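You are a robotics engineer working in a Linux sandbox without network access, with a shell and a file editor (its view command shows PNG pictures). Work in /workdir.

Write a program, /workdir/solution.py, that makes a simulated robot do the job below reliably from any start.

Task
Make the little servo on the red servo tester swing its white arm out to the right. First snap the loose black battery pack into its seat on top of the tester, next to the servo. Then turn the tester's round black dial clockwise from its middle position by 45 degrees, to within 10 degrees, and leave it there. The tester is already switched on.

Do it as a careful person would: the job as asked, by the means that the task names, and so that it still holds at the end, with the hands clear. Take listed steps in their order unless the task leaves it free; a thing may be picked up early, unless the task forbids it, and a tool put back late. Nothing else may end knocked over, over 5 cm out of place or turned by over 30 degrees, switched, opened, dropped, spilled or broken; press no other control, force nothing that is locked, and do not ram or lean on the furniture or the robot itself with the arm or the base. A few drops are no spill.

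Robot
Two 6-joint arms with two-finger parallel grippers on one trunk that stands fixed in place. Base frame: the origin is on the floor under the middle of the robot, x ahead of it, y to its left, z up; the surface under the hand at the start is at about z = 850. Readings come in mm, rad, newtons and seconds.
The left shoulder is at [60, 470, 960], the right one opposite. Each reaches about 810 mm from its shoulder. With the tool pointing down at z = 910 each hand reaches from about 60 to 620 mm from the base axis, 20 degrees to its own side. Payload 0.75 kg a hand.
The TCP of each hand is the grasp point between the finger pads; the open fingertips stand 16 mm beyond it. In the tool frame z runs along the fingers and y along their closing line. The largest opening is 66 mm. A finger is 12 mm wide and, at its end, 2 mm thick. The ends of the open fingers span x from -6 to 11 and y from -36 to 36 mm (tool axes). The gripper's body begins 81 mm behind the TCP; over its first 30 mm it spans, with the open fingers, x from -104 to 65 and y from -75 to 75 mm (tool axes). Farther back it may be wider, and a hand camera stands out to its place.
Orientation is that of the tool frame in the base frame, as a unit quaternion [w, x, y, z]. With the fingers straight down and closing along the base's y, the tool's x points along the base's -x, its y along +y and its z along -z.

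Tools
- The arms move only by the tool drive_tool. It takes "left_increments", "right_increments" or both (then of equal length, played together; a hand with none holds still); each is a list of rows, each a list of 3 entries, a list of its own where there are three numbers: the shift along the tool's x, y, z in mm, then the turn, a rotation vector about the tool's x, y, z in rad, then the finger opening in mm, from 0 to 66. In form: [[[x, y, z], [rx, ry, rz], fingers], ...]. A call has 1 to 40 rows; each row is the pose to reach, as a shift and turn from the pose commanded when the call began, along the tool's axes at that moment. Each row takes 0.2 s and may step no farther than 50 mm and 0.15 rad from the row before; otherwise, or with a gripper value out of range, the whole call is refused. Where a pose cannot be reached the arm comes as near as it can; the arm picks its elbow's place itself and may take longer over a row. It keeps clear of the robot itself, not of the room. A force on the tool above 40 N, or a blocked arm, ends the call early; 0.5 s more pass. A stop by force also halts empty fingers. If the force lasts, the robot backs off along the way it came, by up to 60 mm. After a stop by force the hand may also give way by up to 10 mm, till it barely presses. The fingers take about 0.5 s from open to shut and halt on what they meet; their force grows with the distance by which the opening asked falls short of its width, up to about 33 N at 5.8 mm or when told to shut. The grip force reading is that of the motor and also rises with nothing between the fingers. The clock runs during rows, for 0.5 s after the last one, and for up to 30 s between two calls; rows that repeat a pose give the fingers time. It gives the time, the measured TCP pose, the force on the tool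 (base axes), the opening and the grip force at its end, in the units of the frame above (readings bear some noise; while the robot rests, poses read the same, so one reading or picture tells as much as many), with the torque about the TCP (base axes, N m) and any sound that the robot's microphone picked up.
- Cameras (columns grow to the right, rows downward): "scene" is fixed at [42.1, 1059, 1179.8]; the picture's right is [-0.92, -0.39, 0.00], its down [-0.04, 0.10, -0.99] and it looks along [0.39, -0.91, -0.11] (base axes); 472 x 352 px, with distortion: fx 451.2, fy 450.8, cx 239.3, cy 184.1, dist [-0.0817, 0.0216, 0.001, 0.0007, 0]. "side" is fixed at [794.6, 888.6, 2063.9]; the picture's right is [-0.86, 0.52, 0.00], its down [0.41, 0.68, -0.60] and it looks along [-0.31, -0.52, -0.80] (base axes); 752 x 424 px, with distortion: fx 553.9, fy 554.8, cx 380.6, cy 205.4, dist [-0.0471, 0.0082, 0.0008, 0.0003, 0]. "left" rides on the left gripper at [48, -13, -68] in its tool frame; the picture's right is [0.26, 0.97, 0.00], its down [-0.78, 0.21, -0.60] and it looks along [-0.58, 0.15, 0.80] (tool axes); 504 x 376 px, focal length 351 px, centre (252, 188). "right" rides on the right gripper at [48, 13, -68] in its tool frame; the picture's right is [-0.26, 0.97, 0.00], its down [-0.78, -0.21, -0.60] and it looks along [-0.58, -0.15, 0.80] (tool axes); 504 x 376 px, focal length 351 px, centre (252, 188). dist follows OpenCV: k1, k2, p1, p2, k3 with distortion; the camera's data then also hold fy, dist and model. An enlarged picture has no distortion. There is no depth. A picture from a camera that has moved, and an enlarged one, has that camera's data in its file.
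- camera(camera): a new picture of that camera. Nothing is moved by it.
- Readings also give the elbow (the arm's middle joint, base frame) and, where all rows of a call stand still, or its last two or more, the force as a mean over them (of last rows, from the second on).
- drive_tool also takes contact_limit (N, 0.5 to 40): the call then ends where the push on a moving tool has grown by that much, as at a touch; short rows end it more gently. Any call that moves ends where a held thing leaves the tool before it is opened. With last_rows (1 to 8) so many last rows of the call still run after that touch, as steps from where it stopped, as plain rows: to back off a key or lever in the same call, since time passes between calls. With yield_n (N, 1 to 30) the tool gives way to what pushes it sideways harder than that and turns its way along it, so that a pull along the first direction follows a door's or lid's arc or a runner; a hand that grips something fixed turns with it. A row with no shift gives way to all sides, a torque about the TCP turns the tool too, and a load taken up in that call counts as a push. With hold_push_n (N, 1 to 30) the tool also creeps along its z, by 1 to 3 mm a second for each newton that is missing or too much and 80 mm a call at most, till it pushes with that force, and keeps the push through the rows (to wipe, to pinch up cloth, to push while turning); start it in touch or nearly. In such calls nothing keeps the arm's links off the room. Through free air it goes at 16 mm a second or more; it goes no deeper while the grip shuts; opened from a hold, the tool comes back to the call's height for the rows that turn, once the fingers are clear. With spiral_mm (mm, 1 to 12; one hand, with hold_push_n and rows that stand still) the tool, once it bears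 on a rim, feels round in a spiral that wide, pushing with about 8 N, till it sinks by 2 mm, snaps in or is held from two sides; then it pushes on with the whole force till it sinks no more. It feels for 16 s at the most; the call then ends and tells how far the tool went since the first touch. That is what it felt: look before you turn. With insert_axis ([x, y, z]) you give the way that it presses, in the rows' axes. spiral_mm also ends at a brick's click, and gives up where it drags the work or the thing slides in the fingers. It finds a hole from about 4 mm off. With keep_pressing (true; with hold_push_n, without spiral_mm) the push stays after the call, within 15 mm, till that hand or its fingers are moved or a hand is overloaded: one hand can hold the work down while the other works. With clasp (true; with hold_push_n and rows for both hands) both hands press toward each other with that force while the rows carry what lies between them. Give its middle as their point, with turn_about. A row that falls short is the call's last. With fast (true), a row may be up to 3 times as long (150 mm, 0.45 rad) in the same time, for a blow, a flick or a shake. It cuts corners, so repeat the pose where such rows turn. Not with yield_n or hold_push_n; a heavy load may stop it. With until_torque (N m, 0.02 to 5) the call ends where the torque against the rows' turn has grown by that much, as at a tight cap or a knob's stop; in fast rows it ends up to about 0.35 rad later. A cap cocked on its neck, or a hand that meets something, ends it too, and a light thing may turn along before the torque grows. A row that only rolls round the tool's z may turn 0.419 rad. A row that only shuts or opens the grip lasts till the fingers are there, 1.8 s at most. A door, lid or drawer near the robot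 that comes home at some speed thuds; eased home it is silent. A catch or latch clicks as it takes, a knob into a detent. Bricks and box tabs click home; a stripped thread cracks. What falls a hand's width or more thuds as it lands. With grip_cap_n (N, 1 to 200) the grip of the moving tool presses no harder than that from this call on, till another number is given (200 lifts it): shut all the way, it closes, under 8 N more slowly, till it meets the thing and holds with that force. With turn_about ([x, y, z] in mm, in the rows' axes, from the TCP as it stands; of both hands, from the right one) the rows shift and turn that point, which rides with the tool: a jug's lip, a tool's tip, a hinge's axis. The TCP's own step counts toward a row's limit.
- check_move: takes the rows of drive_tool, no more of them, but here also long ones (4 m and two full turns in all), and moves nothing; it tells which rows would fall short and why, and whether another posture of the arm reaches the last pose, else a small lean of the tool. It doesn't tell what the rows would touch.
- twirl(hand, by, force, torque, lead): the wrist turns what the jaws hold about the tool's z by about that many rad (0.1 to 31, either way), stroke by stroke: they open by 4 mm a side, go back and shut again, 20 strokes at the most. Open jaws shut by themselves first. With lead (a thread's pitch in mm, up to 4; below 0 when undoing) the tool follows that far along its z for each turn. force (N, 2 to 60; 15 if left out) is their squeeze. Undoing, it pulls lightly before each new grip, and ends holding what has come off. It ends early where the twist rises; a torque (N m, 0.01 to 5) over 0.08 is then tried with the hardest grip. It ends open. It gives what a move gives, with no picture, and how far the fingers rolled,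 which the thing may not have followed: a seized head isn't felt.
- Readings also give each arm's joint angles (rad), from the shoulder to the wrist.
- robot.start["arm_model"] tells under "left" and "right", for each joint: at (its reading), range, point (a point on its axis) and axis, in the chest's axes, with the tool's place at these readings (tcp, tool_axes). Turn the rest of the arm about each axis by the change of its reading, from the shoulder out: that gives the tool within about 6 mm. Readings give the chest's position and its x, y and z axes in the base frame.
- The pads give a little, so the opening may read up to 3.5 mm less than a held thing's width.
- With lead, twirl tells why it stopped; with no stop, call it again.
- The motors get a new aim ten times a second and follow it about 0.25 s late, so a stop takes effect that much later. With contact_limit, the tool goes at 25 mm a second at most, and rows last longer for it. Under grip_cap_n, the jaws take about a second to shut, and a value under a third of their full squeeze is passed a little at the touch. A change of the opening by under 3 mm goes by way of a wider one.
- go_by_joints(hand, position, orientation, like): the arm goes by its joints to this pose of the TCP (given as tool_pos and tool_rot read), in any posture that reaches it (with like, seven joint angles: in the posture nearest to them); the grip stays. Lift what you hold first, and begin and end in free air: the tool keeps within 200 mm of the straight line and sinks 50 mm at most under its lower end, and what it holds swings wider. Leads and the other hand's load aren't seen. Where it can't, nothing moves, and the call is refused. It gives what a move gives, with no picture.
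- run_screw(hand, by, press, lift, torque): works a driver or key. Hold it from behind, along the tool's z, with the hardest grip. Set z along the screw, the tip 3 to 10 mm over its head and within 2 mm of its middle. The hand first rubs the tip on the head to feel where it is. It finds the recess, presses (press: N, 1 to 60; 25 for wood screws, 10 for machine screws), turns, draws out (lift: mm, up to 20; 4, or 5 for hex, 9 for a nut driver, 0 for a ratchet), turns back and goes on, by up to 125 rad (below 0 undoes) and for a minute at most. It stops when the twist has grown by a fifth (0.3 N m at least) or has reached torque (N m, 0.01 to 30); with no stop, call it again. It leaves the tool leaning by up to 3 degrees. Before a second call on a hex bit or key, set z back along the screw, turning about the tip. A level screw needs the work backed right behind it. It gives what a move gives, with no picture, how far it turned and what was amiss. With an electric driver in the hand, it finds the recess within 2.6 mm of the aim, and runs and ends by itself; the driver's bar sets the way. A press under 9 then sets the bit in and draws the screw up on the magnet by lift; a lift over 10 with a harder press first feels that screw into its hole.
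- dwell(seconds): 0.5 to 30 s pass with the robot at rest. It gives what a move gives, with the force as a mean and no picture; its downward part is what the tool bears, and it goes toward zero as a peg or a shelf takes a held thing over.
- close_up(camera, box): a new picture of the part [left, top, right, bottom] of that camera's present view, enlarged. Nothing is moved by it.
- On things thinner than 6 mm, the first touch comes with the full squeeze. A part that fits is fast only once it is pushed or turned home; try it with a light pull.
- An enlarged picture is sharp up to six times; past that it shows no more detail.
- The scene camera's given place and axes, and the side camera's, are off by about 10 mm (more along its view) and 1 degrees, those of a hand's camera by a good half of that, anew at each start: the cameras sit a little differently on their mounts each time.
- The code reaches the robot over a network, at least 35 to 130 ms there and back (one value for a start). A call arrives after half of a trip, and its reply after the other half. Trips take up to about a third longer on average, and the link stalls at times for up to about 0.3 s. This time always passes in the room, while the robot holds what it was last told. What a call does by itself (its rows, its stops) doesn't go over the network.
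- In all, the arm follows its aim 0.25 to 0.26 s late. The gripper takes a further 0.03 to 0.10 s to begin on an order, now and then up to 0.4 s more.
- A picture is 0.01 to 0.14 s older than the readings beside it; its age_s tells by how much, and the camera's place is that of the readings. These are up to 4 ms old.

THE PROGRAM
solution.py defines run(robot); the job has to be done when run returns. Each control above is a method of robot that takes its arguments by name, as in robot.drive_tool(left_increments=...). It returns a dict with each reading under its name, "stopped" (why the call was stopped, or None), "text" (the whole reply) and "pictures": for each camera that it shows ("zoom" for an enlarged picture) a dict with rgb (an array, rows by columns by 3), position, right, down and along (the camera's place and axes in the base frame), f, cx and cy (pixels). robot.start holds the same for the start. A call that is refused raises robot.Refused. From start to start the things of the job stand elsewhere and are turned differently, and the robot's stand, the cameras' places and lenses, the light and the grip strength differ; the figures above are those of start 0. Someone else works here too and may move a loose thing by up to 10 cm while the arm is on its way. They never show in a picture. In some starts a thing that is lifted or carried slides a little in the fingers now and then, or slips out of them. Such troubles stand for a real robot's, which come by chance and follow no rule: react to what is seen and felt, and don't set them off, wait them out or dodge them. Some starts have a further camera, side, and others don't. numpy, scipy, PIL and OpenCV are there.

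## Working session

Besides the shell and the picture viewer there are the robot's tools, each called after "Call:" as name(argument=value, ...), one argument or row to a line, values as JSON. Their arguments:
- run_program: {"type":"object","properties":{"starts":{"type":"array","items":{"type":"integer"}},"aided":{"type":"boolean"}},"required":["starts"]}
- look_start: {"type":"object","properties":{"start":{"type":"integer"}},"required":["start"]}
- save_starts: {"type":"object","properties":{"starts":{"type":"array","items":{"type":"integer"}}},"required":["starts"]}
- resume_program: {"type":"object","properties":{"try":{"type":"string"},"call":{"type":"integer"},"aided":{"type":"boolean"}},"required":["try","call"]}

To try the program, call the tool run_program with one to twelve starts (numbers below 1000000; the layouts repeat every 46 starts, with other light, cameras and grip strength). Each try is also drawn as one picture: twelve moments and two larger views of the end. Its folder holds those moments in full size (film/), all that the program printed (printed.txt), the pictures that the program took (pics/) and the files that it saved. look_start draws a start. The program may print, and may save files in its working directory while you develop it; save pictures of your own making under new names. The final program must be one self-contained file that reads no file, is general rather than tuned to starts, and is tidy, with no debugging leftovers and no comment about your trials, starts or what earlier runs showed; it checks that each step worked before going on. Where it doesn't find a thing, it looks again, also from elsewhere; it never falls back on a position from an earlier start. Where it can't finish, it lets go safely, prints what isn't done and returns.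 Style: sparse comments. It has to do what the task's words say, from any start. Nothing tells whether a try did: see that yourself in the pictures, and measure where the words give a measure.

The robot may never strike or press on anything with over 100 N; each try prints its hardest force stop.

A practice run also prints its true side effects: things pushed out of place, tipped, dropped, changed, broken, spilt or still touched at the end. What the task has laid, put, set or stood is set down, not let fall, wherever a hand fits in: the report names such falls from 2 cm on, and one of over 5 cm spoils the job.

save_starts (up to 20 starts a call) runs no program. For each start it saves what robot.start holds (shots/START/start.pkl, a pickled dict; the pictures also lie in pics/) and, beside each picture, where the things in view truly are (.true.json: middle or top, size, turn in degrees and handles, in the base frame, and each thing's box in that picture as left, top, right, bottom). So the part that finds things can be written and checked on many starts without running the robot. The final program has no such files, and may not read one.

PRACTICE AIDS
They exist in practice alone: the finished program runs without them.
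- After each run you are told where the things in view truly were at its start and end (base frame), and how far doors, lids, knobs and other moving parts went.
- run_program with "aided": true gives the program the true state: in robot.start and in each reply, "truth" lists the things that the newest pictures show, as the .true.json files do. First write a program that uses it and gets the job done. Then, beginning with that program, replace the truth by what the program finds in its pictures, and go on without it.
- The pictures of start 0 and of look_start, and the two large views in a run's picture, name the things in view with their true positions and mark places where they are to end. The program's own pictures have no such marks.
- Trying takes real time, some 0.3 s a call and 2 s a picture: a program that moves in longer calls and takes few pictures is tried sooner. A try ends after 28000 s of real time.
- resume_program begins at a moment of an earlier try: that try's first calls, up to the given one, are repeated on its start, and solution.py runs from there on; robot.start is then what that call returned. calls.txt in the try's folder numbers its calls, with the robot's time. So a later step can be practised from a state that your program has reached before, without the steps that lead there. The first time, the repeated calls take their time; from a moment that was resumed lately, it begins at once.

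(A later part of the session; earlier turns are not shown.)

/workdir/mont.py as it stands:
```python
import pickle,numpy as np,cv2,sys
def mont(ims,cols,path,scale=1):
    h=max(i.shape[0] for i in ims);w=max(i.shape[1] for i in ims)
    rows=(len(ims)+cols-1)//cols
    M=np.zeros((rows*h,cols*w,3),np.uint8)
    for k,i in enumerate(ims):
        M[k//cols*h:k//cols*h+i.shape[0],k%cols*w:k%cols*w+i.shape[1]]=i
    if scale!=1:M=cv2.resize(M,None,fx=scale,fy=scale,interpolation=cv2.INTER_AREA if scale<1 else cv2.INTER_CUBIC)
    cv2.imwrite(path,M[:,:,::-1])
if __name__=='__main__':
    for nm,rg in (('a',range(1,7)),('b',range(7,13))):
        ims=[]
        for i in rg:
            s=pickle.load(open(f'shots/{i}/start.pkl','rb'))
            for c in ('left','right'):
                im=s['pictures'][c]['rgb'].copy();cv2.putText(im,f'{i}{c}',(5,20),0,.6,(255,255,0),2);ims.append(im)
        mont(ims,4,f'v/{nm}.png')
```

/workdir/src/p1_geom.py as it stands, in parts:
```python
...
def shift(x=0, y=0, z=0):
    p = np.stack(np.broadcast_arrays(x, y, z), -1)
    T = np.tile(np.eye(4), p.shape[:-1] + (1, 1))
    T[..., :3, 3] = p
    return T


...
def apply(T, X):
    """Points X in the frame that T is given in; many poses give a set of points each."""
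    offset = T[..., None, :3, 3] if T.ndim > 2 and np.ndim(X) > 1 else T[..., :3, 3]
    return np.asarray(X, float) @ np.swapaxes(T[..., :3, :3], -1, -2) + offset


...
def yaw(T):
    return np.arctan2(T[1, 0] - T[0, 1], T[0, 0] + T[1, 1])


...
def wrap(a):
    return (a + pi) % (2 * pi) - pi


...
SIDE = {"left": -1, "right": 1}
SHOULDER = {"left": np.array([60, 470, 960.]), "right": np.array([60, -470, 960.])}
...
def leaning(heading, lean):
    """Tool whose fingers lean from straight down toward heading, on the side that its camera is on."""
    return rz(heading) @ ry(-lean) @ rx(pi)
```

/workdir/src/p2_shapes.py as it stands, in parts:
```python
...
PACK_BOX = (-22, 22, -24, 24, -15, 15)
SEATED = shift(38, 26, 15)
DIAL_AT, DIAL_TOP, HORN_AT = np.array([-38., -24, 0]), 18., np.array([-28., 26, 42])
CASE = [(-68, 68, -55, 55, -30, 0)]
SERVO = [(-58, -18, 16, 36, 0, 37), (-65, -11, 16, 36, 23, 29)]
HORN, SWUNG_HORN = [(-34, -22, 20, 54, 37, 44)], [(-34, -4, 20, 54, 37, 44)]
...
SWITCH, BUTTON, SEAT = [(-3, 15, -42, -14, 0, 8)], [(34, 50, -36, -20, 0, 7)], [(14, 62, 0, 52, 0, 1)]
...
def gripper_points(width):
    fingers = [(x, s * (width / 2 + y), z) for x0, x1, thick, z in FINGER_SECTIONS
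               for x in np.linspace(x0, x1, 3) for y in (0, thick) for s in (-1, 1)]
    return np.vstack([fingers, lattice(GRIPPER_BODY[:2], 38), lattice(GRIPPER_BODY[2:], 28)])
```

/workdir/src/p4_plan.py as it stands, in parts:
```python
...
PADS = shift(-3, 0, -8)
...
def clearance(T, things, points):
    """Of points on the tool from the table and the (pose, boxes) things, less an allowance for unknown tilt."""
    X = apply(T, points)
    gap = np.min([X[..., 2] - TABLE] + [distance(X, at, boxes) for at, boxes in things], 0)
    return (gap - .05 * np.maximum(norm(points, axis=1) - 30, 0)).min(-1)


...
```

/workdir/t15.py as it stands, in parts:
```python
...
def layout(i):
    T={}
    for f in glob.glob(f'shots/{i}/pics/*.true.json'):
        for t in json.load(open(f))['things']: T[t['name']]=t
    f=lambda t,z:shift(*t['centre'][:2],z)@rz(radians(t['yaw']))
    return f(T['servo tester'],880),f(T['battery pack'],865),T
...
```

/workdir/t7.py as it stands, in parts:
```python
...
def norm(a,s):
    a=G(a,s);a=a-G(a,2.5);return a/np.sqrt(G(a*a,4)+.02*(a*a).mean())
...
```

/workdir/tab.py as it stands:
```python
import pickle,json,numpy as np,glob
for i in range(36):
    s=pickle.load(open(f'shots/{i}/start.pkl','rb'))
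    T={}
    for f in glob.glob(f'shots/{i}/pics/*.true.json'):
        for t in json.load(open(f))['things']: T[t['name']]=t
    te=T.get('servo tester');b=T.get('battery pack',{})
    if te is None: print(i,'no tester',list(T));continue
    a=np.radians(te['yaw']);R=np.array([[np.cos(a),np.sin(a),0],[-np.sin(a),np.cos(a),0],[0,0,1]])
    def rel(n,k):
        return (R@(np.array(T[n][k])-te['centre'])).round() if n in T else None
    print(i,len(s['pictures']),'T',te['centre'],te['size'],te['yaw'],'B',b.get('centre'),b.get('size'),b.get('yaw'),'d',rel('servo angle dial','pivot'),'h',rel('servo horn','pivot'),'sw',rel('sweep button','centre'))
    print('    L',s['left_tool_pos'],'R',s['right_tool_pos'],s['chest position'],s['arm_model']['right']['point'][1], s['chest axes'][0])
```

```bash
cd /workdir && cat src/p2_vis.py src/p3_arm.py
```

```text
# ---------------------------------------------------------------- pictures

class View:
    """A picture, the pose of its camera and what may hide things in it, as (pose, boxes)."""

    def __init__(self, picture, at=None, blockers=()):
        u, _, v = np.linalg.svd(np.c_[picture["right"], picture["down"], picture["along"]])
        self.at = pose(u @ v, picture["position"]) if at is None else at
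        self.blockers = list(blockers)
        self.focal = np.array([picture["f"], picture.get("fy", picture["f"])])
        self.centre = np.array([picture["cx"], picture["cy"]]) - .5
        self.dist = picture.get("dist")
        self.rgb = np.asarray(picture["rgb"], np.float32)
        self.size = np.array(self.rgb.shape[1::-1])
        r, g, b = self.rgb.transpose(2, 0, 1).copy()
        self.layers = {"red": r, "green": g, "redness": r - (g + b) / 2, "yellowness": g - b}

    def project(self, X, T=np.eye(4)):
        Y = apply(inv(self.at) @ T, X)
        u = Y[..., :2] / np.maximum(Y[..., 2:], 1)
        if self.dist is not None:
            r2 = np.minimum((u * u).sum(-1, keepdims=True), 2)
            u = u * (1 + self.dist[0] * r2 + self.dist[1] * r2 * r2)
        return u * self.focal + self.centre

    def shows(self, X, T=np.eye(4), border=2):
        uv = self.project(X, T)
        ok = ((uv > border) & (uv < self.size - 1 - border)).all(-1)
        for at, boxes in self.blockers:
            ok &= ~hidden(apply(inv(at) @ T, X), apply(inv(at), self.at[:3, 3]), boxes)
        return ok

    def on_plane(self, uv, z):
        ray = self.at[:3, :3] @ np.r_[(uv - self.centre) / self.focal, 1]
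        return self.at[:3, 3] + ray * (z - self.at[2, 3]) / min(ray[2], -1e-3)


def sample(image, uv):
    flat = np.clip(uv, -9, 9000).astype(np.float32).reshape(len(uv), -1, 2)
    out = cv2.remap(image, flat, None, cv2.INTER_LINEAR, borderMode=cv2.BORDER_REPLICATE)
    return out.reshape(uv.shape[:-1] + image.shape[2:])


def blur(image, sigma):
    return cv2.GaussianBlur(np.asarray(image, np.float32), None, sigma)


def grid(x0, x1, y0, y1, step):
    return np.stack(np.meshgrid(np.arange(x0, x1 + 1e-6, step), np.arange(y0, y1 + 1e-6, step), [0.]), -1)[:, :, 0]


def hidden(X, eye, boxes):
    """Points whose line of sight enters one of the boxes (x0, x1, y0, y1, z0, z1)."""
    out = np.zeros(X.shape[:-1], bool)
    ray = eye - X + 1e-9
    for box in np.reshape(boxes, (-1, 3, 2)):
        a, b = (box[:, 0] - X) / ray, (box[:, 1] - X) / ray
        enter, leave = np.minimum(a, b).max(-1), np.maximum(a, b).min(-1)
        out |= (enter < leave) & (enter > 0) & (enter < 1)
    return out


def rectangle(x0, x1, y0, y1, step=1.5):
    corners = np.array([[x0, y0], [x1, y0], [x1, y1], [x0, y1], [x0, y0]], float)
    points, normals = [], []
    for a, b in zip(corners, corners[1:]):
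        length = norm(b - a)
        n = max(1, int(.75 * length / step))
        points += [(a + b) / 2 + (b - a) / length * step * (k - (n - 1) / 2) for k in range(n)]
        normals += [np.array([b[1] - a[1], a[0] - b[0]]) / length] * n
    return np.array(points), np.array(normals)


def circle(x, y, r, step=1.5):
    a = np.linspace(0, 2 * pi, max(8, int(2 * pi * r / step)), endpoint=False)
    normals = np.c_[cos(a), sin(a)]
    return normals * r + [x, y], normals


class Outlines:
    """Edges of upright parts: (kind, outline, [(height, inset), ...], farthest search in mm)."""

    def __init__(self, parts, solids):
        rings = max(len(part[2]) for part in parts)
        self.points = np.vstack([
            np.stack([np.c_[p - n * inset, np.full(len(p), z)] for z, inset in (profile * rings)[:rings]], 1)
            for _, (p, n), profile, _ in parts])
        self.normals = np.vstack([np.c_[n, np.zeros(len(n))] for _, (_, n), _, _ in parts])
        self.kinds = np.array([kind for kind, (p, _), _, _ in parts for _ in p])
        self.limits = np.array([limit for _, (p, _), _, limit in parts for _ in p])
        self.solids = solids


EDGE_KINDS = {"dark": ("red", -1, .25), "light": ("green", 1, .2), "red": ("redness", 1, .45),
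              "yellow": ("yellowness", 1, .35)}


def find_edges(model, view, T, reach):
    """For each visible edge point: the point, its normal in the picture, the edge's place along it, found."""
    eye = apply(inv(T), view.at[:3, 3])
    along = np.cross([0, 0, 1], model.normals)
    outward = np.cross(along, model.points[:, 0] - eye)
    outward *= np.sign((outward * model.normals).sum(1, keepdims=True))
    X = model.points[np.arange(len(along)), np.einsum("nkj,nj->nk", model.points, outward).argmax(1)]
    seen = view.shows(X, T, 6) & ~hidden(X + [0, 0, .3], eye, model.solids)
    if seen.sum() < 6:
        return None
    X, along, kinds, limits = X[seen], along[seen], model.kinds[seen], model.limits[seen]
    uv = view.project(X, T)
    along = view.project(X + along, T) - uv
    normal = np.c_[along[:, 1], -along[:, 0]] / norm(along, axis=1, keepdims=True)
    scale = ((view.project(X + model.normals[seen], T) - uv) * normal).sum(1)
    normal *= np.sign(scale)[:, None]
    s = np.arange(-np.ceil(reach) - 3, np.ceil(reach) + 3.1, .5)
    lines = (uv[:, None, None] + normal[:, None, None] * s[:, None]
             + along[:, None, None] * np.linspace(-.45, .45, 4)[:, None, None])
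    s = s[4:-4]
    offset, found = np.zeros(len(X)), np.zeros(len(X), bool)
    for kind in set(kinds):
        layer, sign, contrast = EDGE_KINDS[kind]
        mine = kinds == kind
        profile = cv2.GaussianBlur(sample(view.layers[layer], lines[mine]).mean(1) * sign, (7, 1), 1.2)
        slope, inner, outer = (profile[:, :-2] - profile[:, 2:])[:, 3:-3], profile[:, :-8], profile[:, 8:]
        step = (inner - outer) / (abs(inner) + abs(outer) + 4)
        limit = np.clip(limits[mine] * abs(scale[mine]), 1.5, reach)[:, None]
        peak = np.pad((slope[:, 1:-1] >= slope[:, :-2]) & (slope[:, 1:-1] > slope[:, 2:]), ((0, 0), (1, 1)))
        peak &= (abs(s) <= limit) & (step > .6 * contrast) & (inner - outer > 3)
        score = peak * np.minimum(step, 2 * contrast) * (1 - .4 * (s / limit) ** 2)
        row, k = np.arange(len(score)), np.clip(score.argmax(1), 1, len(s) - 2)
        a, b, c = slope[row, k - 1], slope[row, k], slope[row, k + 1]
        offset[mine] = s[k] + .25 * np.clip((a - c) / np.minimum(a - 2 * b + c, -1e-6), -1, 1)
        found[mine] = score[row, k] > 0
    return X, normal, (uv * normal).sum(1) + offset, found


def fit_edges(model, views, T, reaches):
    """Pose that lays the model's edges on the pictures', the share of them that fit, and their number."""
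    nudges = np.diag([1e-4] * 3 + [1e-2] * 3)
    for reach in reaches:
        edges = [(v, (v.focal[0] / 351) ** .5) for v in views]
        edges = [(v, unit, e) for v, unit in edges if (e := find_edges(model, v, T, reach * unit)) is not None]
        if not edges:
            return T, 0, 0

        def misses(T):
            return np.concatenate([((v.project(X, T) * n).sum(1) - at) / unit for v, unit, (X, n, at, _) in edges])

        found = np.concatenate([e[3] for _, _, e in edges])
        for share in (.5, .35, .25):
            r = misses(T)
            J = np.stack([(misses(moved(T, d)) - r) / d.sum() for d in nudges], 1)
            w = found / (1 + (r / max(reach * share, .4)) ** 2) ** 2
            damping = np.diag([30 * reach ** 2] * 3 + [.01] * 3)
            T = moved(T, -np.linalg.solve(J.T @ (J * w[:, None]) + damping, J.T @ (w * r)))
    fits = found & (abs(misses(T)) < .8)
    return T, fits.mean(), fits.sum()


# ---------------------------------------------------------------- the tester

HEIGHT = 30.
SEAT, DIAL, BUTTON = np.array([38., 26, 0]), np.array([-38., -24, 0]), np.array([42., -28, 0])
DIAL_TOP = 18.
FLAT = [(0, 0)]
TESTER = Outlines(
    [("dark", rectangle(14, 62, 0, 52, 2), FLAT, 99),
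     ("dark", rectangle(-3, 15, -42, -14, 2), FLAT, 99),
     ("dark", circle(*DIAL[:2], 13.5, 2), [(0, 0), (2, 0), (DIAL_TOP, 2.2)], 99),
     ("dark", circle(-3.6, 44, 4.6, 2.5), FLAT, 99),
     ("red", rectangle(-67.6, 67.6, -54.7, 54.7, 4), [(-24.3, 0), (-3.5, 0), (0, 3.5)], 99),
     ("yellow", circle(*BUTTON[:2], 7.8), [(0, 0), (5.6, 0), (6.6, 1)], 99),
     ("light", circle(-28, 26, 5.5), [(39.3, 0), (42.3, 0)], 4),
     ("light", rectangle(45.3, 50.7, 15.7, 18.3, 1.2), FLAT, 3),
     ("light", rectangle(25, 31, 14.7, 16.05, 2.2), FLAT, 2),
     ("light", rectangle(27.3, 28.7, 12.4, 18.4, 2.2), FLAT, 2)]
    + [("yellow", circle(x, 26, 4.45), [(0, 0), (.5, 0)], 3) for x in (28, 48)]
    + [("light", circle(x, y, 2.1), [(.3, 0)], 3) for x, y in ((-62, -49), (62, -49), (-62, 49))],
    [(-58, -18, 16, 36, 0, 36), (-65, -11, 16, 36, 24, 28), (-46, -30, -32, -16, 0, 17), (1, 11, -38, -18, 0, 6)])


# ---------------------------------------------------------------- the pack

PACK_BOX = (-22, 22, -24, 24, -HEIGHT, 0)
LETTER_STROKES = [
    (-16.49, 5.62, -16.27, 10.29, -14.33, 5.68, -12.32, 10.27, -12.19, 5.57), (-10.59, 8.48, -9.65, 9.12, -8.44, 8.77,
    -7.99, 5.33), (-8.64, 7.49, -10.5, 7.27, -10.85, 5.91, -9.77, 5.32, -8.31, 6.2), (-6.53, 8.86, -6.57, 5.5),
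    (-6.58, 8.44, -5.4, 8.97), (-4.18, 8.83, -4.2, 5.53), (-4.2, 8.46, -3.04, 8.96), (-0.91, 8.99, -1.84, 8.31, -1.87,
    6.08, -0.68, 5.24, 0.73, 5.92, 0.76, 8.33, -0.22, 9.01), (1.7, 8.85, 2.75, 5.31, 3.99, 8.9, 5.15, 5.31, 6.26,
    8.82), (6.94, 8.82, 8.31, 5.24, 9.73, 8.8), (11.85, 8.92, 10.85, 8.26, 10.78, 6.05, 11.94, 5.15, 13.37, 5.78,
    13.48, 8.12, 12.61, 8.88), (14.99, 10.12, 14.97, 5.38), (16.67, 9.56, 16.59, 5.49, 17.31, 5.24), (16.18, 8.75,
    17.29, 8.77), (-15.14, -0.04, -12.68, -0.09, -12.12, 1.28, -12.75, 2.02, -15.08, 2.12, -15.09, -2.37, -12.47,
    -2.27, -11.82, -1.26, -12.76, 0.14), (-10.79, -2.4, -8.78, 2.31, -6.84, -2.43), (-10.05, -0.9, -7.71, -0.91),
    (-6.61, 2.03, 1.38, 1.97), (-4.86, 2.07, -4.87, -2.45), (-0.38, 1.99, -0.41, -2.49), (5.85, 1.95, 2.72, 1.97, 2.7,
    -2.47, 5.98, -2.5), (2.64, -0.19, 5.62, -0.21), (7.41, -2.54, 7.42, 1.96, 10.23, 1.85, 10.96, 0.89, 10.37, -0.36,
    7.48, -0.53), (9.4, -0.44, 10.85, -2.6), (12.21, 1.97, 13.95, -0.73, 15.72, 1.94), (13.94, -0.54, 13.94, -2.59),
    (-5.42, -10.29, -5.45, -5.64, -7.87, -9.19, -4.7, -9.27), (-3.28, -9.97, -3.32, -10.35), (-0.92, -8.06, -1.66,
    -6.72, -0.93, -5.72, 0.54, -5.81, 1.08, -6.95, 0.51, -7.69, -1.69, -8.55, -1.38, -10.3, 0.53, -10.43, 1.2, -9.18,
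    0.36, -7.81), (4.22, -5.85, 6.16, -10.55, 8.14, -5.88)]
SIGN_BOXES = [(-10, -18.23, 2.61, .64), (-10, -18.23, .64, 2.61), (10, -16.99, 2.37, 1.16)]
LABEL_STEP = .25
LABEL_GRID = grid(-19, 19, -22.5, 13, LABEL_STEP)


def draw_label(X):
    """The white print on the pack's top, 0 to 1, at the points X."""
    xy = X[..., :2]
    gap = np.min([(abs(xy - box[:2]) - box[2:]).max(-1) for box in SIGN_BOXES], 0)
    for stroke in LETTER_STROKES:
        corners = np.reshape(stroke, (-1, 2))
        for a, b in zip(corners, corners[1:]):
            t = np.clip((xy - a) @ (b - a) / ((b - a) @ (b - a)), 0, 1)
            gap = np.minimum(gap, norm(xy - a - t[..., None] * (b - a), axis=-1) - .4)
    return np.clip(.5 - gap / .3, 0, 1).astype(np.float32)


LABEL = draw_label(LABEL_GRID)


def contrast_of(image, sigma, step=LABEL_STEP):
    a = blur(image, sigma / step)
    a = a - blur(a, 2.5 / step)
    return a / np.sqrt(blur(a * a, 4 / step) + .02 * (a * a).mean() + 1e-9)


def fit_label(view, T, blurs=(1.2, 1, .8, .6, .5, .4, .3, .3, .3)):
    """Pose that lays the pack's print on the picture, and how well the two agree, up to 1."""
    X = LABEL_GRID
    for sigma in blurs:
        seen = view.shows(X, T)
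        if seen.mean() < .4:
            return T, 0
        have, want = contrast_of(sample(view.layers["green"], view.project(X, T)), sigma), contrast_of(LABEL, sigma)
        gy, gx = np.gradient((have + want) / 2, LABEL_STEP)
        ray = X - apply(inv(T), view.at[:3, 3])
        g = np.stack([gx, gy, -(gx * ray[..., 0] + gy * ray[..., 1]) / ray[..., 2]], -1)
        J, r = np.concatenate([np.cross(X, g), g], -1)[seen], (have - want)[seen]
        w = 1 / (1 + blur((have - want) ** 2, 8)[seen] / .5)
        damping = np.diag([1e5 * sigma ** 4] * 3 + [1] * 3)
        T = moved(T, -np.linalg.solve(J.T @ (J * w[:, None]) + damping, J.T @ (w * r)))
    return T, np.corrcoef(have[seen], want[seen])[0, 1]


def search_label(view, T, radius, turns, lifts):
    """The pack near the pose T: within radius, turned by one of turns, and nearer by one of lifts."""
    step, guesses = 1., []
    want = contrast_of(cv2.resize(blur(LABEL, 2), (39, 36), interpolation=cv2.INTER_AREA), .6, step)
    X = grid(-19 - radius, 19 + radius, -22.25 - radius, 12.75 + radius, step)
    toward = apply(inv(T), view.at[:3, 3])
    image = blur(view.layers["green"], .4 * view.focal[0] / norm(toward))
    for turn, lift in itertools.product(turns, lifts):
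        U = T @ pose(rz(turn), toward / norm(toward) * lift)
        score = cv2.matchTemplate(contrast_of(sample(image, view.project(X, U)), .6, step), want, cv2.TM_CCOEFF_NORMED)
        _, best, _, (x, y) = cv2.minMaxLoc(score)
        guesses.append((best, U @ shift(x * step - radius, y * step - radius)))
    fits = []
    for _, U in sorted(guesses, key=lambda guess: -guess[0])[:3]:
        fits.append(fit_label(view, U))
        if fits[-1][1] > .85:
            break
    return max(fits, key=lambda fit: fit[1])


# ---------------------------------------------------------------- the gripper

OPEN = 66.
CAMERA_AT = {"left": np.array([47.6, -12.7, -68.1]), "right": np.array([47.6, 12.7, -68.1])}
CAMERA_ALONG = {"left": np.array([-.577, .153, .802]), "right": np.array([-.577, -.153, .802])}
FINGER_OUTLINE = np.array([[-11.5, 35.5, -14], [-1.6, 33, 16], [8.8, 33, 16], [14.6, 46.9, -14]])
FINGER_SLICES = [(-5, 11, 6, 6, 16), (-8, 13, 10, -4, 6), (-12, 16, 14, -14, -4), (-18, 21, 20, -30, -14),
                 (-27, 30, 30, -55, -30), (-27, 30, 32, -81, -55)]


def finger_boxes(width):
    return [(x0, x1, *sorted((s * width / 2, s * (width / 2 + thick))), z0, z1)
            for x0, x1, thick, z0, z1 in FINGER_SLICES for s in (-1, 1)]


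def fingers_offset(shots):
    """Where the open fingertips appear, relative to where they should, in (view, tool pose) pairs."""
    t = np.linspace(.12, .88, 10)[:, None]
    sides = [(a * [1, s, 1], b * [1, s, 1]) for s in (1, -1) for a, b in zip(FINGER_OUTLINE, FINGER_OUTLINE[1:])]
    X = np.vstack([a + t * (b - a) for a, b in sides])
    along = np.repeat([(b - a) / norm(b - a) for a, b in sides], len(t), 0)
    view, tool = shots[0]
    uv = view.project(X, tool)
    along = view.project(X + along, tool) - uv
    normal = (np.c_[along[:, 1], -along[:, 0]] / norm(along, axis=1, keepdims=True)).reshape(2, -1, 2)
    uv = uv.reshape(normal.shape)
    normal = (normal * np.sign(((uv - uv.mean(1, keepdims=True)) * normal).sum((1, 2), keepdims=True))).reshape(-1, 2)
    image = np.mean([blur(np.log(v.rgb.sum(2) + 20), 1) for v, _ in shots], 0)
    best, score = np.zeros(3), 0
    for step, count, gap in ((1.5, 12, 6), (.5, 4, 3), (.15, 4, 1.5)):
        tries = best + step * np.array(list(itertools.product(range(-count, count + 1), repeat=3)))
        uv = view.project(X + tries[:, None], tool)
        scores = np.clip(sample(image, uv + gap * normal) - sample(image, uv - gap * normal), -1, gap ** .5 / 2).mean(1)
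        best, score = tries[scores.argmax()], scores.max()
    return best, score


# ---------------------------------------------------------------- the arms

class Arm:
    """One arm. Friction leaves each joint short of its aim by a lag that depends on the way it last moved."""

    LEAST_STEP = np.array([.0006, .0007, .001, .002, .002, .005])

    def __init__(self, robot, hand):
        self.robot, self.hand = robot, hand
        self.lag = np.array([[.003, .043, .015, .005, .004, .007], [-.003, .006, -.001, -.006, -.003, -.007]])
        self.camera_at = CAMERA_AT[hand]
        self.opening = OPEN
        self.read(robot.start)
        self.aim = self.tool

    def read(self, reply):
        h = self.hand
        self.reply = reply
        self.tool = pose(Rotation.from_quat(np.roll(reply[h + "_tool_rot"], -1)).as_matrix(), reply[h + "_tool_pos"])
        self.width, self.force = reply[h + "_width"], np.array(reply[h + "_contact_force"])
        self.q = joints(h, self.tool)
        if self.q is None:
            self.q = np.delete(reply[h + "_joint angles"], 2)

    def joints(self, T):
        q = joints(self.hand, T)
        if q is None or (q < LOW).any() or (q > HIGH).any():
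            raise Trouble(f"a pose is out of the {self.hand} arm's reach")
        return q

    def command(self, q, way):
        lag = np.where(way > 0, self.lag[1], np.where(way < 0, self.lag[0], self.lag.mean(0)))
        return forward(self.hand, np.clip(q - lag, LOW + [0, 0, .2, 0, 0, 0], HIGH))

    def drive(self, aims, **options):
        """Sends commanded poses as rows; tells why the arm stopped early, if it did."""
        path, last = [], self.aim
        for aim in aims:
            far, turn = apart(last, aim)
            n = int(max(far / 45, turn / .13)) + 1
            path += [between(last, aim, (k + 1) / n) for k in range(n)]
            last = aim
        for k in range(0, len(path), 40):
            steps = [inv(self.aim) @ aim for aim in path[k:k + 40]]
            rows = [[D[:3, 3].tolist(), rotvec(D).tolist(), self.opening] for D in steps]
            before = self.q
            self.read(self.robot.drive_tool(**{self.hand + "_increments": rows}, **options))
            if self.reply["stopped"]:
                self.aim = self.command(self.q, np.zeros(6))
                return self.reply["stopped"]
            self.aim = path[k:k + 40][-1]
        return None

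    def go(self, T):
        """A long move through free air."""
        q = self.joints(T)
        aim = self.command(q, q - self.q)
        self.read(self.robot.go_by_joints(hand=self.hand, position=aim[:3, 3].tolist(), like=np.insert(q, 2, 0).tolist(),
                                          orientation=np.roll(Rotation.from_matrix(aim[:3, :3]).as_quat(), 1).tolist()))
        self.aim = aim

    def follow(self, poses, **options):
        qs = [self.q] + [self.joints(T) for T in poses]
        return self.drive([self.command(b, b - a) for a, b in zip(qs, qs[1:])], **options)

    def swing(self, goal):
        q = self.joints(goal)
        n = int(abs(q - self.q).max() / .1) + 2
        return self.follow([forward(self.hand, self.q + (q - self.q) * k / n) for k in range(1, n + 1)])

    def line(self, goal, step=15., **options):
        far, turn = apart(self.tool, goal)
        n = int(max(far, turn * 150) / step) + 1
        return self.follow([between(self.tool, goal, k / n) for k in [.1] + list(range(1, n + 1))], **options)

    def settle(self, goal, tolerance, tries=6, point=(0, 0, 0)):
        """Small corrections until a point of the tool lies where the goal has it."""
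        for _ in range(tries):
            miss = norm(apply(self.tool, point) - apply(goal, point))
            if miss < tolerance and apart(self.tool, goal)[1] < .015 * max(tolerance, 1):
                break
            want, before = self.joints(goal), self.q
            way = np.sign(want - before) * (abs(want - before) > self.LEAST_STEP)
            held = joints(self.hand, self.aim)
            aim = self.command(want, way)
            self.drive([aim])
            lag = self.q - joints(self.hand, aim)
            for j in np.flatnonzero(way):
                side = int(way[j] > 0)
                self.lag[side, j] += .5 * (lag[j] - self.lag[side, j])
            dbg('   settle', round(miss, 1), (1000 * (want - before)).round(), (1000 * (want - self.q)).round())
        return norm(apply(self.tool, point) - apply(goal, point))

    def grip(self, opening, **options):
        self.opening = float(opening)
        self.drive([self.aim] * 3, **options)

    def look(self, blockers=()):
        picture = self.robot.camera(camera=self.hand)["pictures"][self.hand]
        view = View(picture, blockers=[(self.tool, finger_boxes(self.width)), *blockers])
        view.at[:3, 3] = apply(self.tool, self.camera_at)
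        return view

    def close_up(self, view, X, T):
        """An enlarged view of the points X of a thing at T."""
        uv = np.clip(view.project(X, T).reshape(-1, 2), 0, view.size)
        size = view.size * np.clip(((uv.max(0) - uv.min(0) + 12) / view.size).max(), 1 / 6, 1)
        corner = np.clip((uv.max(0) + uv.min(0) - size) / 2, 0, view.size - size)
        reply = self.robot.close_up(camera=self.hand, box=[int(v) for v in np.r_[corner, corner + size]])
        return View(reply["pictures"]["zoom"], view.at, view.blockers)
```

```bash
cd /workdir && cat exp_snap.py exp.py dbg.py pm.py mk.py && ls runs runs/* | head -80 && cat shots/0/pics/*right*.true.json
```

```text
def truth(robot,name):
    t=[t for t in robot.start['truth'] if t['name']==name][0]
    return pose(rz(radians(t['yaw'])),[t['centre'][0],t['centre'][1],880])
def run(robot):
    try: main(Spy(robot))
    except Exception:
        import traceback; dbg(traceback.format_exc())
    dump()
def see_tester(a,T,blockers=(),wide=False):
    v=a.look(blockers)
    if wide: T=max((fit_edges(TESTER,[v],T@pose(rz(r),(x,y,0)),(20,14,9,6,4,2,2)) for x in(-8,0,8) for y in(-8,0,8) for r in (-.07,0,.07)),key=lambda o:o[2])[0]
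    T,q,n=fit_edges(TESTER,[v],T,(9,6,4,2,2));dbg('tester',len(_LOG)-1,show(T),round(q,2),n)
    return T,v
def main(robot):
    R,L=Arm(robot,'right'),Arm(robot,'left');T=truth(robot,'servo tester');B=truth(robot,'battery pack')
    L.go(shift(300,450,1150)@leaning(0,0,False))
    a=R;lean=radians(25);grasp=shift(0,0,-9)@leaning(pi,lean,True);held=inv(grasp)
    over=lambda z:T@shift(*SEAT)@shift(0,0,30+z)@inv(held)
    a.go(over(90));v=a.look();o,sc=fingers_offset([(v,a.tool)]);a.camera_at=a.camera_at-o;dbg(o,sc)
    T,v=see_tester(a,T,wide=True)
    for z in (45,15):
        a.line(over(z));T,v=see_tester(a,T)
    a.close_up(v,np.array([[20,10,0],[56,42,0]]),T)
    a.line(over(70))
    a.swing(shift(0,0,80)@B@grasp)
    v=a.look();B,q=search_label(v,B,30,radians([-10,0,10]),(-15,0,15));dbg('pack',show(B),q)
    a.line(B@shift(0,0,35)@grasp)
    v=a.look();B,q=search_label(v,B,8,[0],[0]);dbg('pack',show(B),q)
    a.line(B@grasp,step=8)
    a.grip(0);dbg('width',a.width,a.reply['right_grasp_force'])
    a.line(shift(0,0,85)@a.tool)
    v=a.look();B,q=search_label(v,a.tool@inv(grasp),8,[0],[0]);dbg('held',show(inv(a.tool@inv(grasp))@B),q);held=inv(a.tool)@B
    a.swing(over(80))
    for z in (45,25,15):
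        a.line(over(z));T2,v=see_tester(a,T,[(a.tool@held,[PACK_BOX])])
        B,q=search_label(v,a.tool@held,8,[0],[0]);held=inv(a.tool)@B;dbg('rel',show(inv(T@shift(38,26,30))@B),q,'seen',show(inv(T2@shift(38,26,30))@B),'held',show(inv(a.tool@inv(grasp))@B))
    a.line(over(10));a.settle(over(10),.8);dbg('rel',show(inv(over(0)@held)@a.tool@held))
    dbg('CALL',len(_LOG)-1)
    _pk.dump((T,held,a.camera_at,a.aim,a.lag),open('state.pkl','wb'))
    for z in (7,4,1,-2,-5,-10,-15,-22,-30,-40):
        s=a.follow([over(z)]);dbg(z,'rel',show(inv(over(0)@held)@a.tool@held),a.force)
        T2,v=see_tester(a,T,[(a.tool@held,[PACK_BOX])]);B,q=search_label(v,a.tool@held,8,[0],[0]);dbg('    seen',show(inv(T2@shift(38,26,30))@B),round(q,2))
        if s: break
    a.line(a.tool);a.grip(60);a.line(shift(0,0,80)@a.tool)
    T2,v=see_tester(a,T,[(T@shift(38,26,30),[PACK_BOX])]);B,q=search_label(v,T2@shift(38,26,30),8,[0],[0]);dbg('    seen',show(inv(T2@shift(38,26,30))@B),round(q,2))
def truth(robot,name):
    t=[t for t in robot.start['truth'] if t['name']==name][0]
    return pose(rz(radians(t['yaw'])),[t['centre'][0],t['centre'][1],880])
def run(robot):
    try: main(Spy(robot))
    except Exception:
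        import traceback; dbg(traceback.format_exc())
    dump()
def see_tester(a,T,blockers=(),wide=False):
    v=a.look(blockers)
    if wide: T=max((fit_edges(TESTER,[v],T@pose(rz(r),(x,y,0)),(20,14,9,6,4,2,2)) for x in(-8,0,8) for y in(-8,0,8) for r in (-.07,0,.07)),key=lambda o:o[2])[0]
    T,q,n=fit_edges(TESTER,[v],T,(9,6,4,2,2));dbg('tester',len(_LOG)-1,show(T),round(q,2),n)
    return T,v
K=np.array([130,170,150,37,37,9])*1000.
def jac(h,q):
    A=forward(h,q);return np.stack([(forward(h,q+d)[:3,3]-A[:3,3])/1e-5 for d in np.eye(6)*1e-5],1)
def main(robot):
    a=Arm(robot,'right');T,held,a.camera_at,a.aim,a.lag=STATE;a.opening=0.
    over=lambda z,x=0,y=0,r=0:T@shift(*SEAT)@pose(rz(radians(r)),(x,y,30+z))@inv(held)
    rel=lambda:show(inv(over(0)@held)@a.tool@held)
    for x,y,r in ((0,0,20),(-4,0,0),(0,4,0),(0,-4,0),(4,0,0),(0,0,14),(-3,0,0),(0,3,0),(0,-3,0),(3,0,0),(0,0,9),(-2,0,0),(0,2,0),(0,-2,0),(2,0,0),(1,0,0)):
        a.line(over(22,x,y,r));a.follow([over(z,x,y,r) for z in (18,14,11,8,6)]);dbg((x,y,r),rel())
        q=a.joints(over(2,x,y,r));c=joints('right',a.command(q,q-a.q));J=jac('right',q)
        a.drive([forward('right',c+J.T@[0,0,-f]/K) for f in (0,2,4,6,8)]);dbg('   ',rel(),a.force,a.reply.get('heard'))
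        if a.reply.get('heard'): break
        q=a.q;a.drive([a.command(q,np.zeros(6))]);dbg('   ',rel(),a.force,a.reply.get('heard'))

import pickle as _pk, re as _re
np.set_printoptions(suppress=True, linewidth=170, precision=2)
_LOG = []
_OUT = []
def dbg(*a):
    _OUT.append(' '.join(str(x) for x in a))
def show(T):
    return f"{T[:3,3].round(1)} r{degrees(rotvec(T)).round(1)}"
class Spy:
    def __init__(s, robot):
        s.r = robot; s.start = robot.start; s.Refused = robot.Refused; _LOG.append(('start', {}, robot.start))
    def __getattr__(s, name):
        def call(**k):
            r = getattr(s.r, name)(**k)
            _LOG.append((name, k, r))
            extra = [l for l in r['text'].split('\n') if not _re.match(r'(left|right)[_ ]|chest|time_s|taken|stops so far|[\d.]+ times', l)]
            if extra: dbg(f'  #{len(_LOG)-1}', name, extra)
            return r
        return call
def dump():
    _pk.dump(_LOG, open('log.pkl', 'wb')); open('dbg.txt', 'w').write('\n'.join(_OUT) + '\n')
import sys,cv2,glob
from mont import mont
d=sys.argv[1]; cols=int(sys.argv[2]); sc=float(sys.argv[3]); ims=[]
fs=[f for n in sys.argv[4:] for f in sorted(glob.glob(f'runs/{d}*/pics/{int(n):03d}_*.png'))] if len(sys.argv)>4 else sorted(glob.glob(f'runs/{d}*/pics/*.png'))
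for f in fs:
    im=cv2.imread(f)[:,:,::-1].copy()
    im=(255*(im/255.)**.65).astype('uint8')
    cv2.putText(im,f.split('/')[-1][:-4],(5,20),0,.6,(255,255,0),2);ims.append(im)
mont(ims,cols,'v/a.png',sc)
import pickle,sys,numpy as np
st=pickle.load(open(sys.argv[1],'rb'))
open('solution.py','w').write(open('lib.py').read()+'\nSTATE=[np.array(x) for x in %r]\n'%[np.array(x).tolist() for x in st]+open('exp.py').read())
runs:
003_start5
004_start24
005_start24
006_start24
007_start70
008_start70
009_start3
010_start3
011_start3
012_start3

runs/003_start5:
calls.txt
film
film.png
log.pkl
pics
printed.txt
solution.py

runs/004_start24:
calls.txt
film
film.png
log.pkl
pics
printed.txt
solution.py

runs/005_start24:
calls.txt
film
film.png
log.pkl
pics
printed.txt
solution.py

runs/006_start24:
calls.txt
dbg.txt
film
film.png
log.pkl
pics
printed.txt
solution.py

runs/007_start70:
calls.txt
dbg.txt
film
film.png
log.pkl
pics
printed.txt
solution.py

runs/008_start70:
calls.txt
dbg.txt
film
film.png
log.pkl
pics
printed.txt
solution.py

runs/009_start3:
calls.txt
dbg.txt
film
film.png
log.pkl
pics
printed.txt
solution.py

runs/010_start3:
{"time_s": 0.0, "things": [{"name": "servo tester", "centre": [557.0, -22.0, 884.0], "size": [136.0, 110.0, 69.0], "yaw": -17.0, "tilt": 0, "foot_top_z": [850.0, 919.0], "box": [356, 161, 435, 256]}, {"name": "servo angle dial", "centre": [514.0, -34.0, 889.0], "handles": [[514.0, -34.0, 891.0]], "moves": "turns", "axis": [0.0, 0.0, -1.0], "pivot": [514.0, -34.0, 880.0], "now": -0.0, "shut_open": [-90.0, 90.0]}, {"name": "scrap cup", "centre": [550.0, 720.0, 880.0], "size": [68.0, 66.0, 60.0], "yaw": -90.0, "tilt": 0, "foot_top_z": [850.0, 910.0]}, {"name": "vise crank", "centre": [540.0, 583.0, 886.0], "handles": [[511.0, 568.0, 886.0]], "moves":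 "turns", "axis": [1.0, 0.0, 0.0], "pivot": [585.0, 585.0, 886.0], "now": 0.0, "shut_open": [0.0, 3960.0]}, {"name": "battery pack", "centre": [450.0, -200.0, 865.0], "size": [44.0, 48.0, 30.0], "yaw": -90.0, "tilt": 0, "foot_top_z": [850.0, 880.0], "box": [238, 137, 284, 190]}, {"name": "vise jaw", "centre": [630.0, 585.0, 885.0], "moves": "slides", "axis": [1.0, 0.0, 0.0], "now": 0.0, "shut_open": [0.0, 44.0]}, {"name": "printed block", "centre": [555.0, 472.0, 863.0], "size": [56.0, 34.0, 26.0], "yaw": -66.0, "tilt": 0, "foot_top_z": [850.0, 876.0]}, {"name": "small vise", "centre": [645.0, 585.0, 876.0], "size": [90.0, 120.0, 52.0], "yaw": -90.0, "tilt": 0, "foot_top_z": [850.0, 902.0]}, {"name": "parts dish", "centre": [645.0, 800.0, 867.0], "size": [104.0, 101.0, 35.0], "yaw": -90.0, "tilt": 0, "foot_top_z": [850.0, 885.0]}, {"name": "servo horn", "centre": [540.0, 18.0, 921.0], "moves": "turns", "axis": [0.0, 0.0, -1.0], "pivot": [538.0, 11.0, 919.0], "now": -0.0, "shut_open": [-92.0, 92.0]}, {"name": "servo tester switch", "centre": [555.0, -50.0, 882.0], "handles": [[555.0, -50.0, 886.0]], "moves": "turns", "axis": [-0.96, 0.29, 0.0], "pivot": [555.0, -51.0, 882.0], "now": 12.0, "shut_open": [-12.0, 12.0], "box": [386, 215, 407, 226]}, {"name": "potentiometer", "centre": [696.0, 674.0, 861.0], "size": [17.0, 20.0, 23.0], "yaw": 40.0, "tilt": 0, "foot_top_z": [850.0, 873.0]}, {"name": "alcohol dispenser dish", "centre": [550.0, 350.0, 950.0], "moves": "slides", "axis": [0.0, 0.0, -1.0], "now": -0.0, "shut_open": [0.0, 7.0]}, {"name": "sweep button", "centre": [589.0, -61.0, 883.0], "handles": [[589.0, -61.0, 886.0]], "moves": "slides", "axis": [0.0, 0.0, -1.0], "now": -0.0, "shut_open": [0.0, 3.0], "box": [380, 236, 394, 248]}, {"name": "parts scale", "centre": [600.0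, 950.0, 861.0], "size": [130.0, 164.0, 22.0], "yaw": -90.0, "tilt": 0, "foot_top_z": [850.0, 872.0]}, {"name": "alcohol dispenser", "centre": [550.0, 350.0, 894.0], "size": [60.0, 60.0, 88.0], "yaw": -90.0, "tilt": 0, "foot_top_z": [850.0, 938.0]}]}
```

View /workdir/start0/pics/000_side.png

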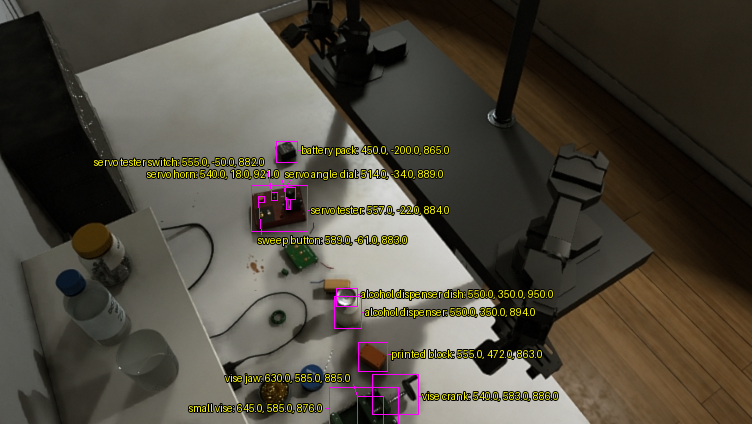

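```bash
cd /workdir && cat > t17.py <<'E'
from t15 import *
np.set_printoptions(linewidth=200,suppress=True)
T=shift(0,0,880)
things=[(T,CASE+SERVO+SWUNG_HORN+SWITCH+BUTTON),(T@SEATED,[PACK_BOX])]
H=np.arange(0,360,15);L=np.arange(-18,67,6)
for z,w in ((13.5,44.),(17,38.),(20,36.)):
    G=shift(*DIAL_AT[:2],z)@leaning(radians(H)[:,None],radians(L))@PADS
    c=clearance(T@G,things,gripper_points(w))
    print(z,w);print('    ',L);
    for h,r in zip(H,c): print(f'{h:4d}',r.round().astype(int))
for i in range(36):
    T,B,W=layout(i);d=apply(T,DIAL_AT)
    print(i,T[:2,3],round(degrees(yaw(T))),'dial',d[:2].round(),[ (h,round(norm((d-SHOULDER[h])[:2])), round(degrees(wrap(np.arctan2(*(d-SHOULDER[h])[1::-1])-yaw(T))))%360) for h in SIDE])
E
python3 t17.py; python3 tab.py 2>&1 | head -5
```

```text
13.5 44.0
     [-18 -12  -6   0   6  12  18  24  30  36  42  48  54  60  66]
   0 [  2   3   3   3   3   3   3   3   3   1   2   3   1  -9 -25]
  15 [ -2  -2  -1   1   1   2   3   4   4   4   4   4   5  -9 -25]
  30 [ -3  -2  -1   1   2   3   4   4   4   4   4   4   5  -9 -25]
  45 [ -1   0   2   3   5   5   4   4   4   4   4   4   5  -9 -25]
  60 [  1   4   5   5   5   5   4   4   4   4   4   4   5  -9 -25]
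  75 [  4   4   5   5   5   5   4   4   4   4   4   4   5  -9 -25]
  90 [  4   4   5   5   5   5   4   4   4   4   4   4   3  -9 -25]
 105 [  2   4   5   5   5   5   4   4   4   4   4   4   2  -9 -25]
 120 [ -1   2   4   5   5   5   4   4   4   4   4   4   2  -9 -25]
 135 [ -2  -3   0   2   5   5   4   4   4   4   4   4   2  -9 -25]
 150 [ -3  -2  -1   0   2   3   4   4   4   4   4   4   5  -9 -25]
 165 [ -1  -1   0   1   1   2   3   4   4   2  -3  -6  -7  -9 -25]
 180 [  3   3   3   3   3   3   3   3   3   1  -1  -4 -10 -11 -25]
 195 [  3   2   1   0  -2  -3  -1  -3  -3  -3  -3  -4  -5  -9 -25]
 210 [  4   3   1   0  -1  -2  -3  -4  -7  -8  -8  -7  -7 -10 -25]
 225 [  4   4   4   2   0  -1  -2  -4  -7  -7  -7  -6  -7  -9 -25]
 240 [  4   4   5   5   5   3  -1  -2  -3  -5  -9  -8  -7  -9 -25]
 255 [  4   4   5   5   5   5   4   3   0  -4  -9  -8 -11 -12 -25]
 270 [  4   4   5   5   5   5   4   3   0  -5  -1  -4  -1  -9 -25]
 285 [  4   4   5   5   5   5   1  -3  -3  -4  -9  -8  -7  -9 -25]
 300 [  4   4   5   5   2   0  -1  -3  -3  -6  -9  -8  -7  -9 -25]
 315 [  4   4   4   1  -2  -4  -2  -4  -7  -7  -7  -6  -7  -9 -25]
 330 [  4   3   1   0  -1  -2  -3  -4  -7  -8  -8  -7  -7 -10 -25]
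 345 [  3   2   1   0   0  -1  -1  -2  -2  -3  -3  -4  -5  -9 -25]
17 38.0
     [-18 -12  -6   0   6  12  18  24  30  36  42  48  54  60  66]
   0 [  6   6   6   7   6   6   7   7   6   5   4   5   6  -5 -21]
  15 [  0   1   3   4   5   7   8   8   8   8   8   8   8  -5 -21]
  30 [ -2   1   2   4   6   7   8   8   8   8   8   8   8  -5 -21]
  45 [  1   2   4   6   8   8   8   8   8   8   8   8   8  -5 -21]
  60 [  4   6   8   9   9   8   8   8   8   8   8   8   8  -5 -21]
  75 [  8   8   8   9   9   8   8   8   8   8   8   8   8  -5 -21]
  90 [  8   8   8   9   9   8   8   8   8   8   8   8   8  -5 -21]
 105 [  6   8   8   9   9   8   8   8   8   8   8   8   6  -5 -21]
 120 [  1   3   7   9   9   8   8   8   8   8   8   8   6  -5 -21]
 135 [ -2   0   3   6   8   8   8   8   8   8   8   8   6  -5 -21]
 150 [  0   1   2   4   6   7   8   8   8   8   8   8   8  -5 -21]
 165 [  2   2   3   4   5   7   8   8   8   6   1  -3  -4  -5 -21]
 180 [  6   6   6   7   6   6   6   6   6   5   3  -1  -7 -11 -21]
 195 [  8   7   5   4   2   0   0  -1  -4  -1  -2  -1  -4  -5 -21]
 210 [  8   7   5   3   1  -1  -4  -2  -4  -7  -7  -7  -6  -6 -21]
 225 [  8   8   7   5   3   1   0  -1  -4  -7  -9  -8  -8  -8 -21]
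 240 [  8   8   8   9   6   5   3   0  -4  -7  -7  -9  -8  -8 -21]
 255 [  8   8   8   9   9   8   7   4   2  -2  -6  -9  -8  -9 -21]
 270 [  8   8   8   9   9   8   8   3   0  -2  -2  -3  -2  -5 -21]
 285 [  8   8   8   9   9   7   5   1  -4  -2  -6  -9  -8  -8 -21]
 300 [  8   8   8   8   4   1  -1  -2  -4  -7  -7  -9  -8  -8 -21]
 315 [  8   8   7   5   2  -1  -2  -1  -4  -7  -9  -8  -8  -8 -21]
 330 [  8   7   5   3   1   0  -1  -1  -4  -7  -7  -7  -6  -6 -21]
 345 [  8   7   5   4   3   2   2   1   1   1  -2  -1  -3  -5 -21]
20 36.0
     [-18 -12  -6   0   6  12  18  24  30  36  42  48  54  60  66]
   0 [  7   7   8   9   8   8   8   8   8   7   7   6   7  -2 -18]
  15 [  1   4   5   7   8   9  10  11  11  11  11  11  11  -2 -18]
  30 [  0   2   4   6   8  10  11  11  11  11  11  11  11  -2 -18]
  45 [  2   3   6   8  10  11  11  11  11  11  11  11  11  -2 -18]
  60 [  5   7   9  12  12  11  11  11  11  11  11  11  11  -2 -18]
  75 [ 11  11  11  12  12  11  11  11  11  11  11  11  11  -2 -18]
  90 [ 11  11  11  12  12  11  11  11  11  11  11  11  11  -2 -18]
 105 [  8  11  11  12  12  11  11  11  11  11  11  11   9  -2 -18]
 120 [  2   5   9  12  12  11  11  11  11  11  11  11   9  -2 -18]
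 135 [  0   3   6   8  10  11  11  11  11  11  11  11   9  -2 -18]
 150 [  1   2   4   6   8  10  11  11  11  11  11  11  11  -2 -18]
 165 [  3   4   5   7   8   9  10  11  11   9   4  -1  -3  -3 -18]
 180 [  7   7   8   9   8   8   7   7   7   7   6   2  -4 -11 -18]
 195 [ 10  10   8   6   5   3   1   0  -1  -2   0  -1  -3  -4 -18]
 210 [ 11  10   8   6   4   1  -1  -4  -1  -4  -7  -6  -6  -6 -18]
 225 [ 11  11   9   7   4   2   1   0  -1  -4  -8  -9  -8  -8 -18]
 240 [ 11  11  11  10   8   5   4   2  -1  -4  -8  -8  -9  -9 -18]
 255 [ 11  11  11  12  12  11   9   5   2   1  -3  -8  -8  -8 -18]
 270 [ 11  11  11  12  12  11  11   5   0  -2  -5  -3  -3  -3 -18]
 285 [ 11  11  11  12  12   8   5   3  -1  -4  -5  -8  -8  -8 -18]
 300 [ 11  11  11  10   7   3  -1  -3  -1  -4  -8  -8  -9  -9 -18]
 315 [ 11  11   9   7   4   2  -1   0  -1  -4  -8  -9  -8  -8 -18]
 330 [ 11  10   8   6   4   1   0   0  -1  -4  -7  -6  -6  -6 -18]
 345 [ 10  10   8   6   5   3   3   2   2   2   0  -1   0  -3 -18]
0 [557. -22.] -17 dial [514. -34.] [('left', 678, 329), ('right', 629, 61)]
1 [704. 179.] -43 dial [660. 187.] [('left', 663, 18), ('right', 890, 91)]
2 [634. 147.] -139 dial [647. 190.] [('left', 650, 113), ('right', 883, 187)]
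3 [485. -88.] 161 dial [529. -78.] [('left', 721, 150), ('right', 611, 239)]
4 [683. 114.] -83 dial [655. 149.] [('left', 676, 55), ('right', 858, 129)]
5 [512. -30.] -20 dial [468. -40.] [('left', 653, 329), ('right', 593, 67)]
6 [542.   4.] -76 dial [510.  35.] [('left', 625, 32), ('right', 676, 124)]
7 [561.   7.] -116 dial [556.  52.] [('left', 649, 76), ('right', 720, 162)]
8 [589. -73.] 4 dial [ 553. -100.] [('left', 753, 307), ('right', 616, 33)]
9 [600. 101.] -14 dial [557.  87.] [('left', 628, 336), ('right', 747, 62)]
10 [637. 134.] 154 dial [682. 139.] [('left', 704, 178), ('right', 870, 250)]
11 [639. 182.] 174 dial [679. 202.] [('left', 675, 163), ('right', 914, 233)]
12 [633. -85.] 40 dial [ 619. -128.] [('left', 819, 273), ('right', 656, 351)]
13 [607. 149.] 126 dial [649. 132.] [('left', 679, 204), ('right', 842, 280)]
14 [636. -94.] -106 dial [623. -51.] [('left', 767, 63), ('right', 702, 143)]
15 [627. -69.] 67 dial [ 634. -113.] [('left', 819, 248), ('right', 676, 325)]
16 [532.   6.] 122 dial [572. -14.] [('left', 705, 195), ('right', 686, 280)]
17 [651. 163.] -8 dial [610. 145.] [('left', 639, 337), ('right', 825, 56)]
18 [544. -58.] 174 dial [584. -38.] [('left', 730, 142), ('right', 679, 225)]
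19 [559. -78.] -89 dial [534. -40.] [('left', 697, 42), ('right', 640, 131)]
20 [616. -81.] 135 dial [660. -91.] [('left', 821, 182), ('right', 710, 257)]
21 [595.  -9.] -47 dial [552.   2.] [('left', 678, 3), ('right', 682, 91)]
22 [603.  77.] -84 dial [575. 112.] [('left', 627, 49), ('right', 777, 133)]
23 [581.  57.] 153 dial [626.  61.] [('left', 698, 171), ('right', 776, 250)]
24 [474. -40.] -161 dial [502.  -5.] [('left', 649, 114), ('right', 642, 207)]
25 [533. -62.] -48 dial [490. -50.] [('left', 674, 358), ('right', 601, 92)]
26 [471.  37.] 37 dial [455.  -5.] [('left', 618, 273), ('right', 610, 13)]
27 [ 579. -119.] 41 dial [ 566. -162.] [('left', 810, 268), ('right', 592, 350)]
28 [602. -63.] -7 dial [561. -82.] [('left', 746, 319), ('right', 634, 45)]
29 [589. 118.] 146 dial [634. 117.] [('left', 674, 182), ('right', 821, 260)]
30 [563. -66.] -115 dial [557. -21.] [('left', 699, 70), ('right', 670, 157)]
31 [507.   5.] -115 dial [501.  50.] [('left', 610, 71), ('right', 682, 165)]
32 [620. 112.] -48 dial [577. 124.] [('left', 622, 14), ('right', 787, 97)]
33 [571. -98.] -24 dial [ 527. -104.] [('left', 740, 333), ('right', 593, 62)]
34 [611. -17.] -37 dial [566. -13.] [('left', 700, 353), ('right', 682, 79)]
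35 [644. 176.] 90 dial [668. 138.] [('left', 693, 241), ('right', 860, 315)]
0 4 T [557.0, -22.0, 884.0] [136.0, 110.0, 69.0] -17.0 B [450.0, -200.0, 865.0] [44.0, 48.0, 30.0] -90.0 d [-38. -24.  -4.] h [-28.  26.  35.] sw [ 42. -28.  -1.]
    L [356.7, 680.6, 1056.0] R [296.8, -193.7, 1137.2] [-0.2, -0.0, 960.1] [60.0, -470.0, 0.0] [1.0, 0.0, 0.0]
1 4 T [704.0, 179.0, 884.0] [136.0, 110.0, 69.0] -43.0 B [500.0, 50.0, 865.0] [44.0, 48.0, 30.0] -90.0 d [-38. -24.  -4.] h None sw None
    L [316.5, 273.5, 1147.9] R [288.9, -23.2, 1068.5] [0.1, -0.1, 960.1] [60.0, -470.0, 0.0] [1.0, 0.0, 0.0]
2 4 T [634.0, 147.0, 884.0] [136.0, 110.0, 69.0] -139.0 B [450.0, 0.0, 865.0] [44.0, 48.0, 30.0] -90.0 d [-38. -24.  -4.] h [-28.  26.  35.] sw [ 42. -28.  -1.]
```

```bash
cd /workdir && ls runs/009_start3/pics | head -50; python3 pm.py 009 3 1 $(ls runs/009_start3/pics | grep png | head -9 | cut -c1-3 | sort -u)
```

```text
000_left.json
000_left.png
000_right.json
000_right.png
000_scene.json
000_scene.png
000_side.json
000_side.png
003_right.json
003_right.png
004_right.json
004_right.png
008_right.json
008_right.png
010_right.json
010_right.png
013_right.json
013_right.png
015_right.json
015_right.png
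018_right.json
018_right.png
020_right.json
020_right.png
022_right.json
022_right.png
032_right.json
032_right.png
046_right.json
046_right.png
049_right.json
049_right.png
051_right.json
051_right.png
053_right.json
053_right.png
056_right.json
056_right.png
058_right.json
058_right.png
060_right.json
060_right.png
063_right.json
063_right.png
068_right.json
068_right.png
```

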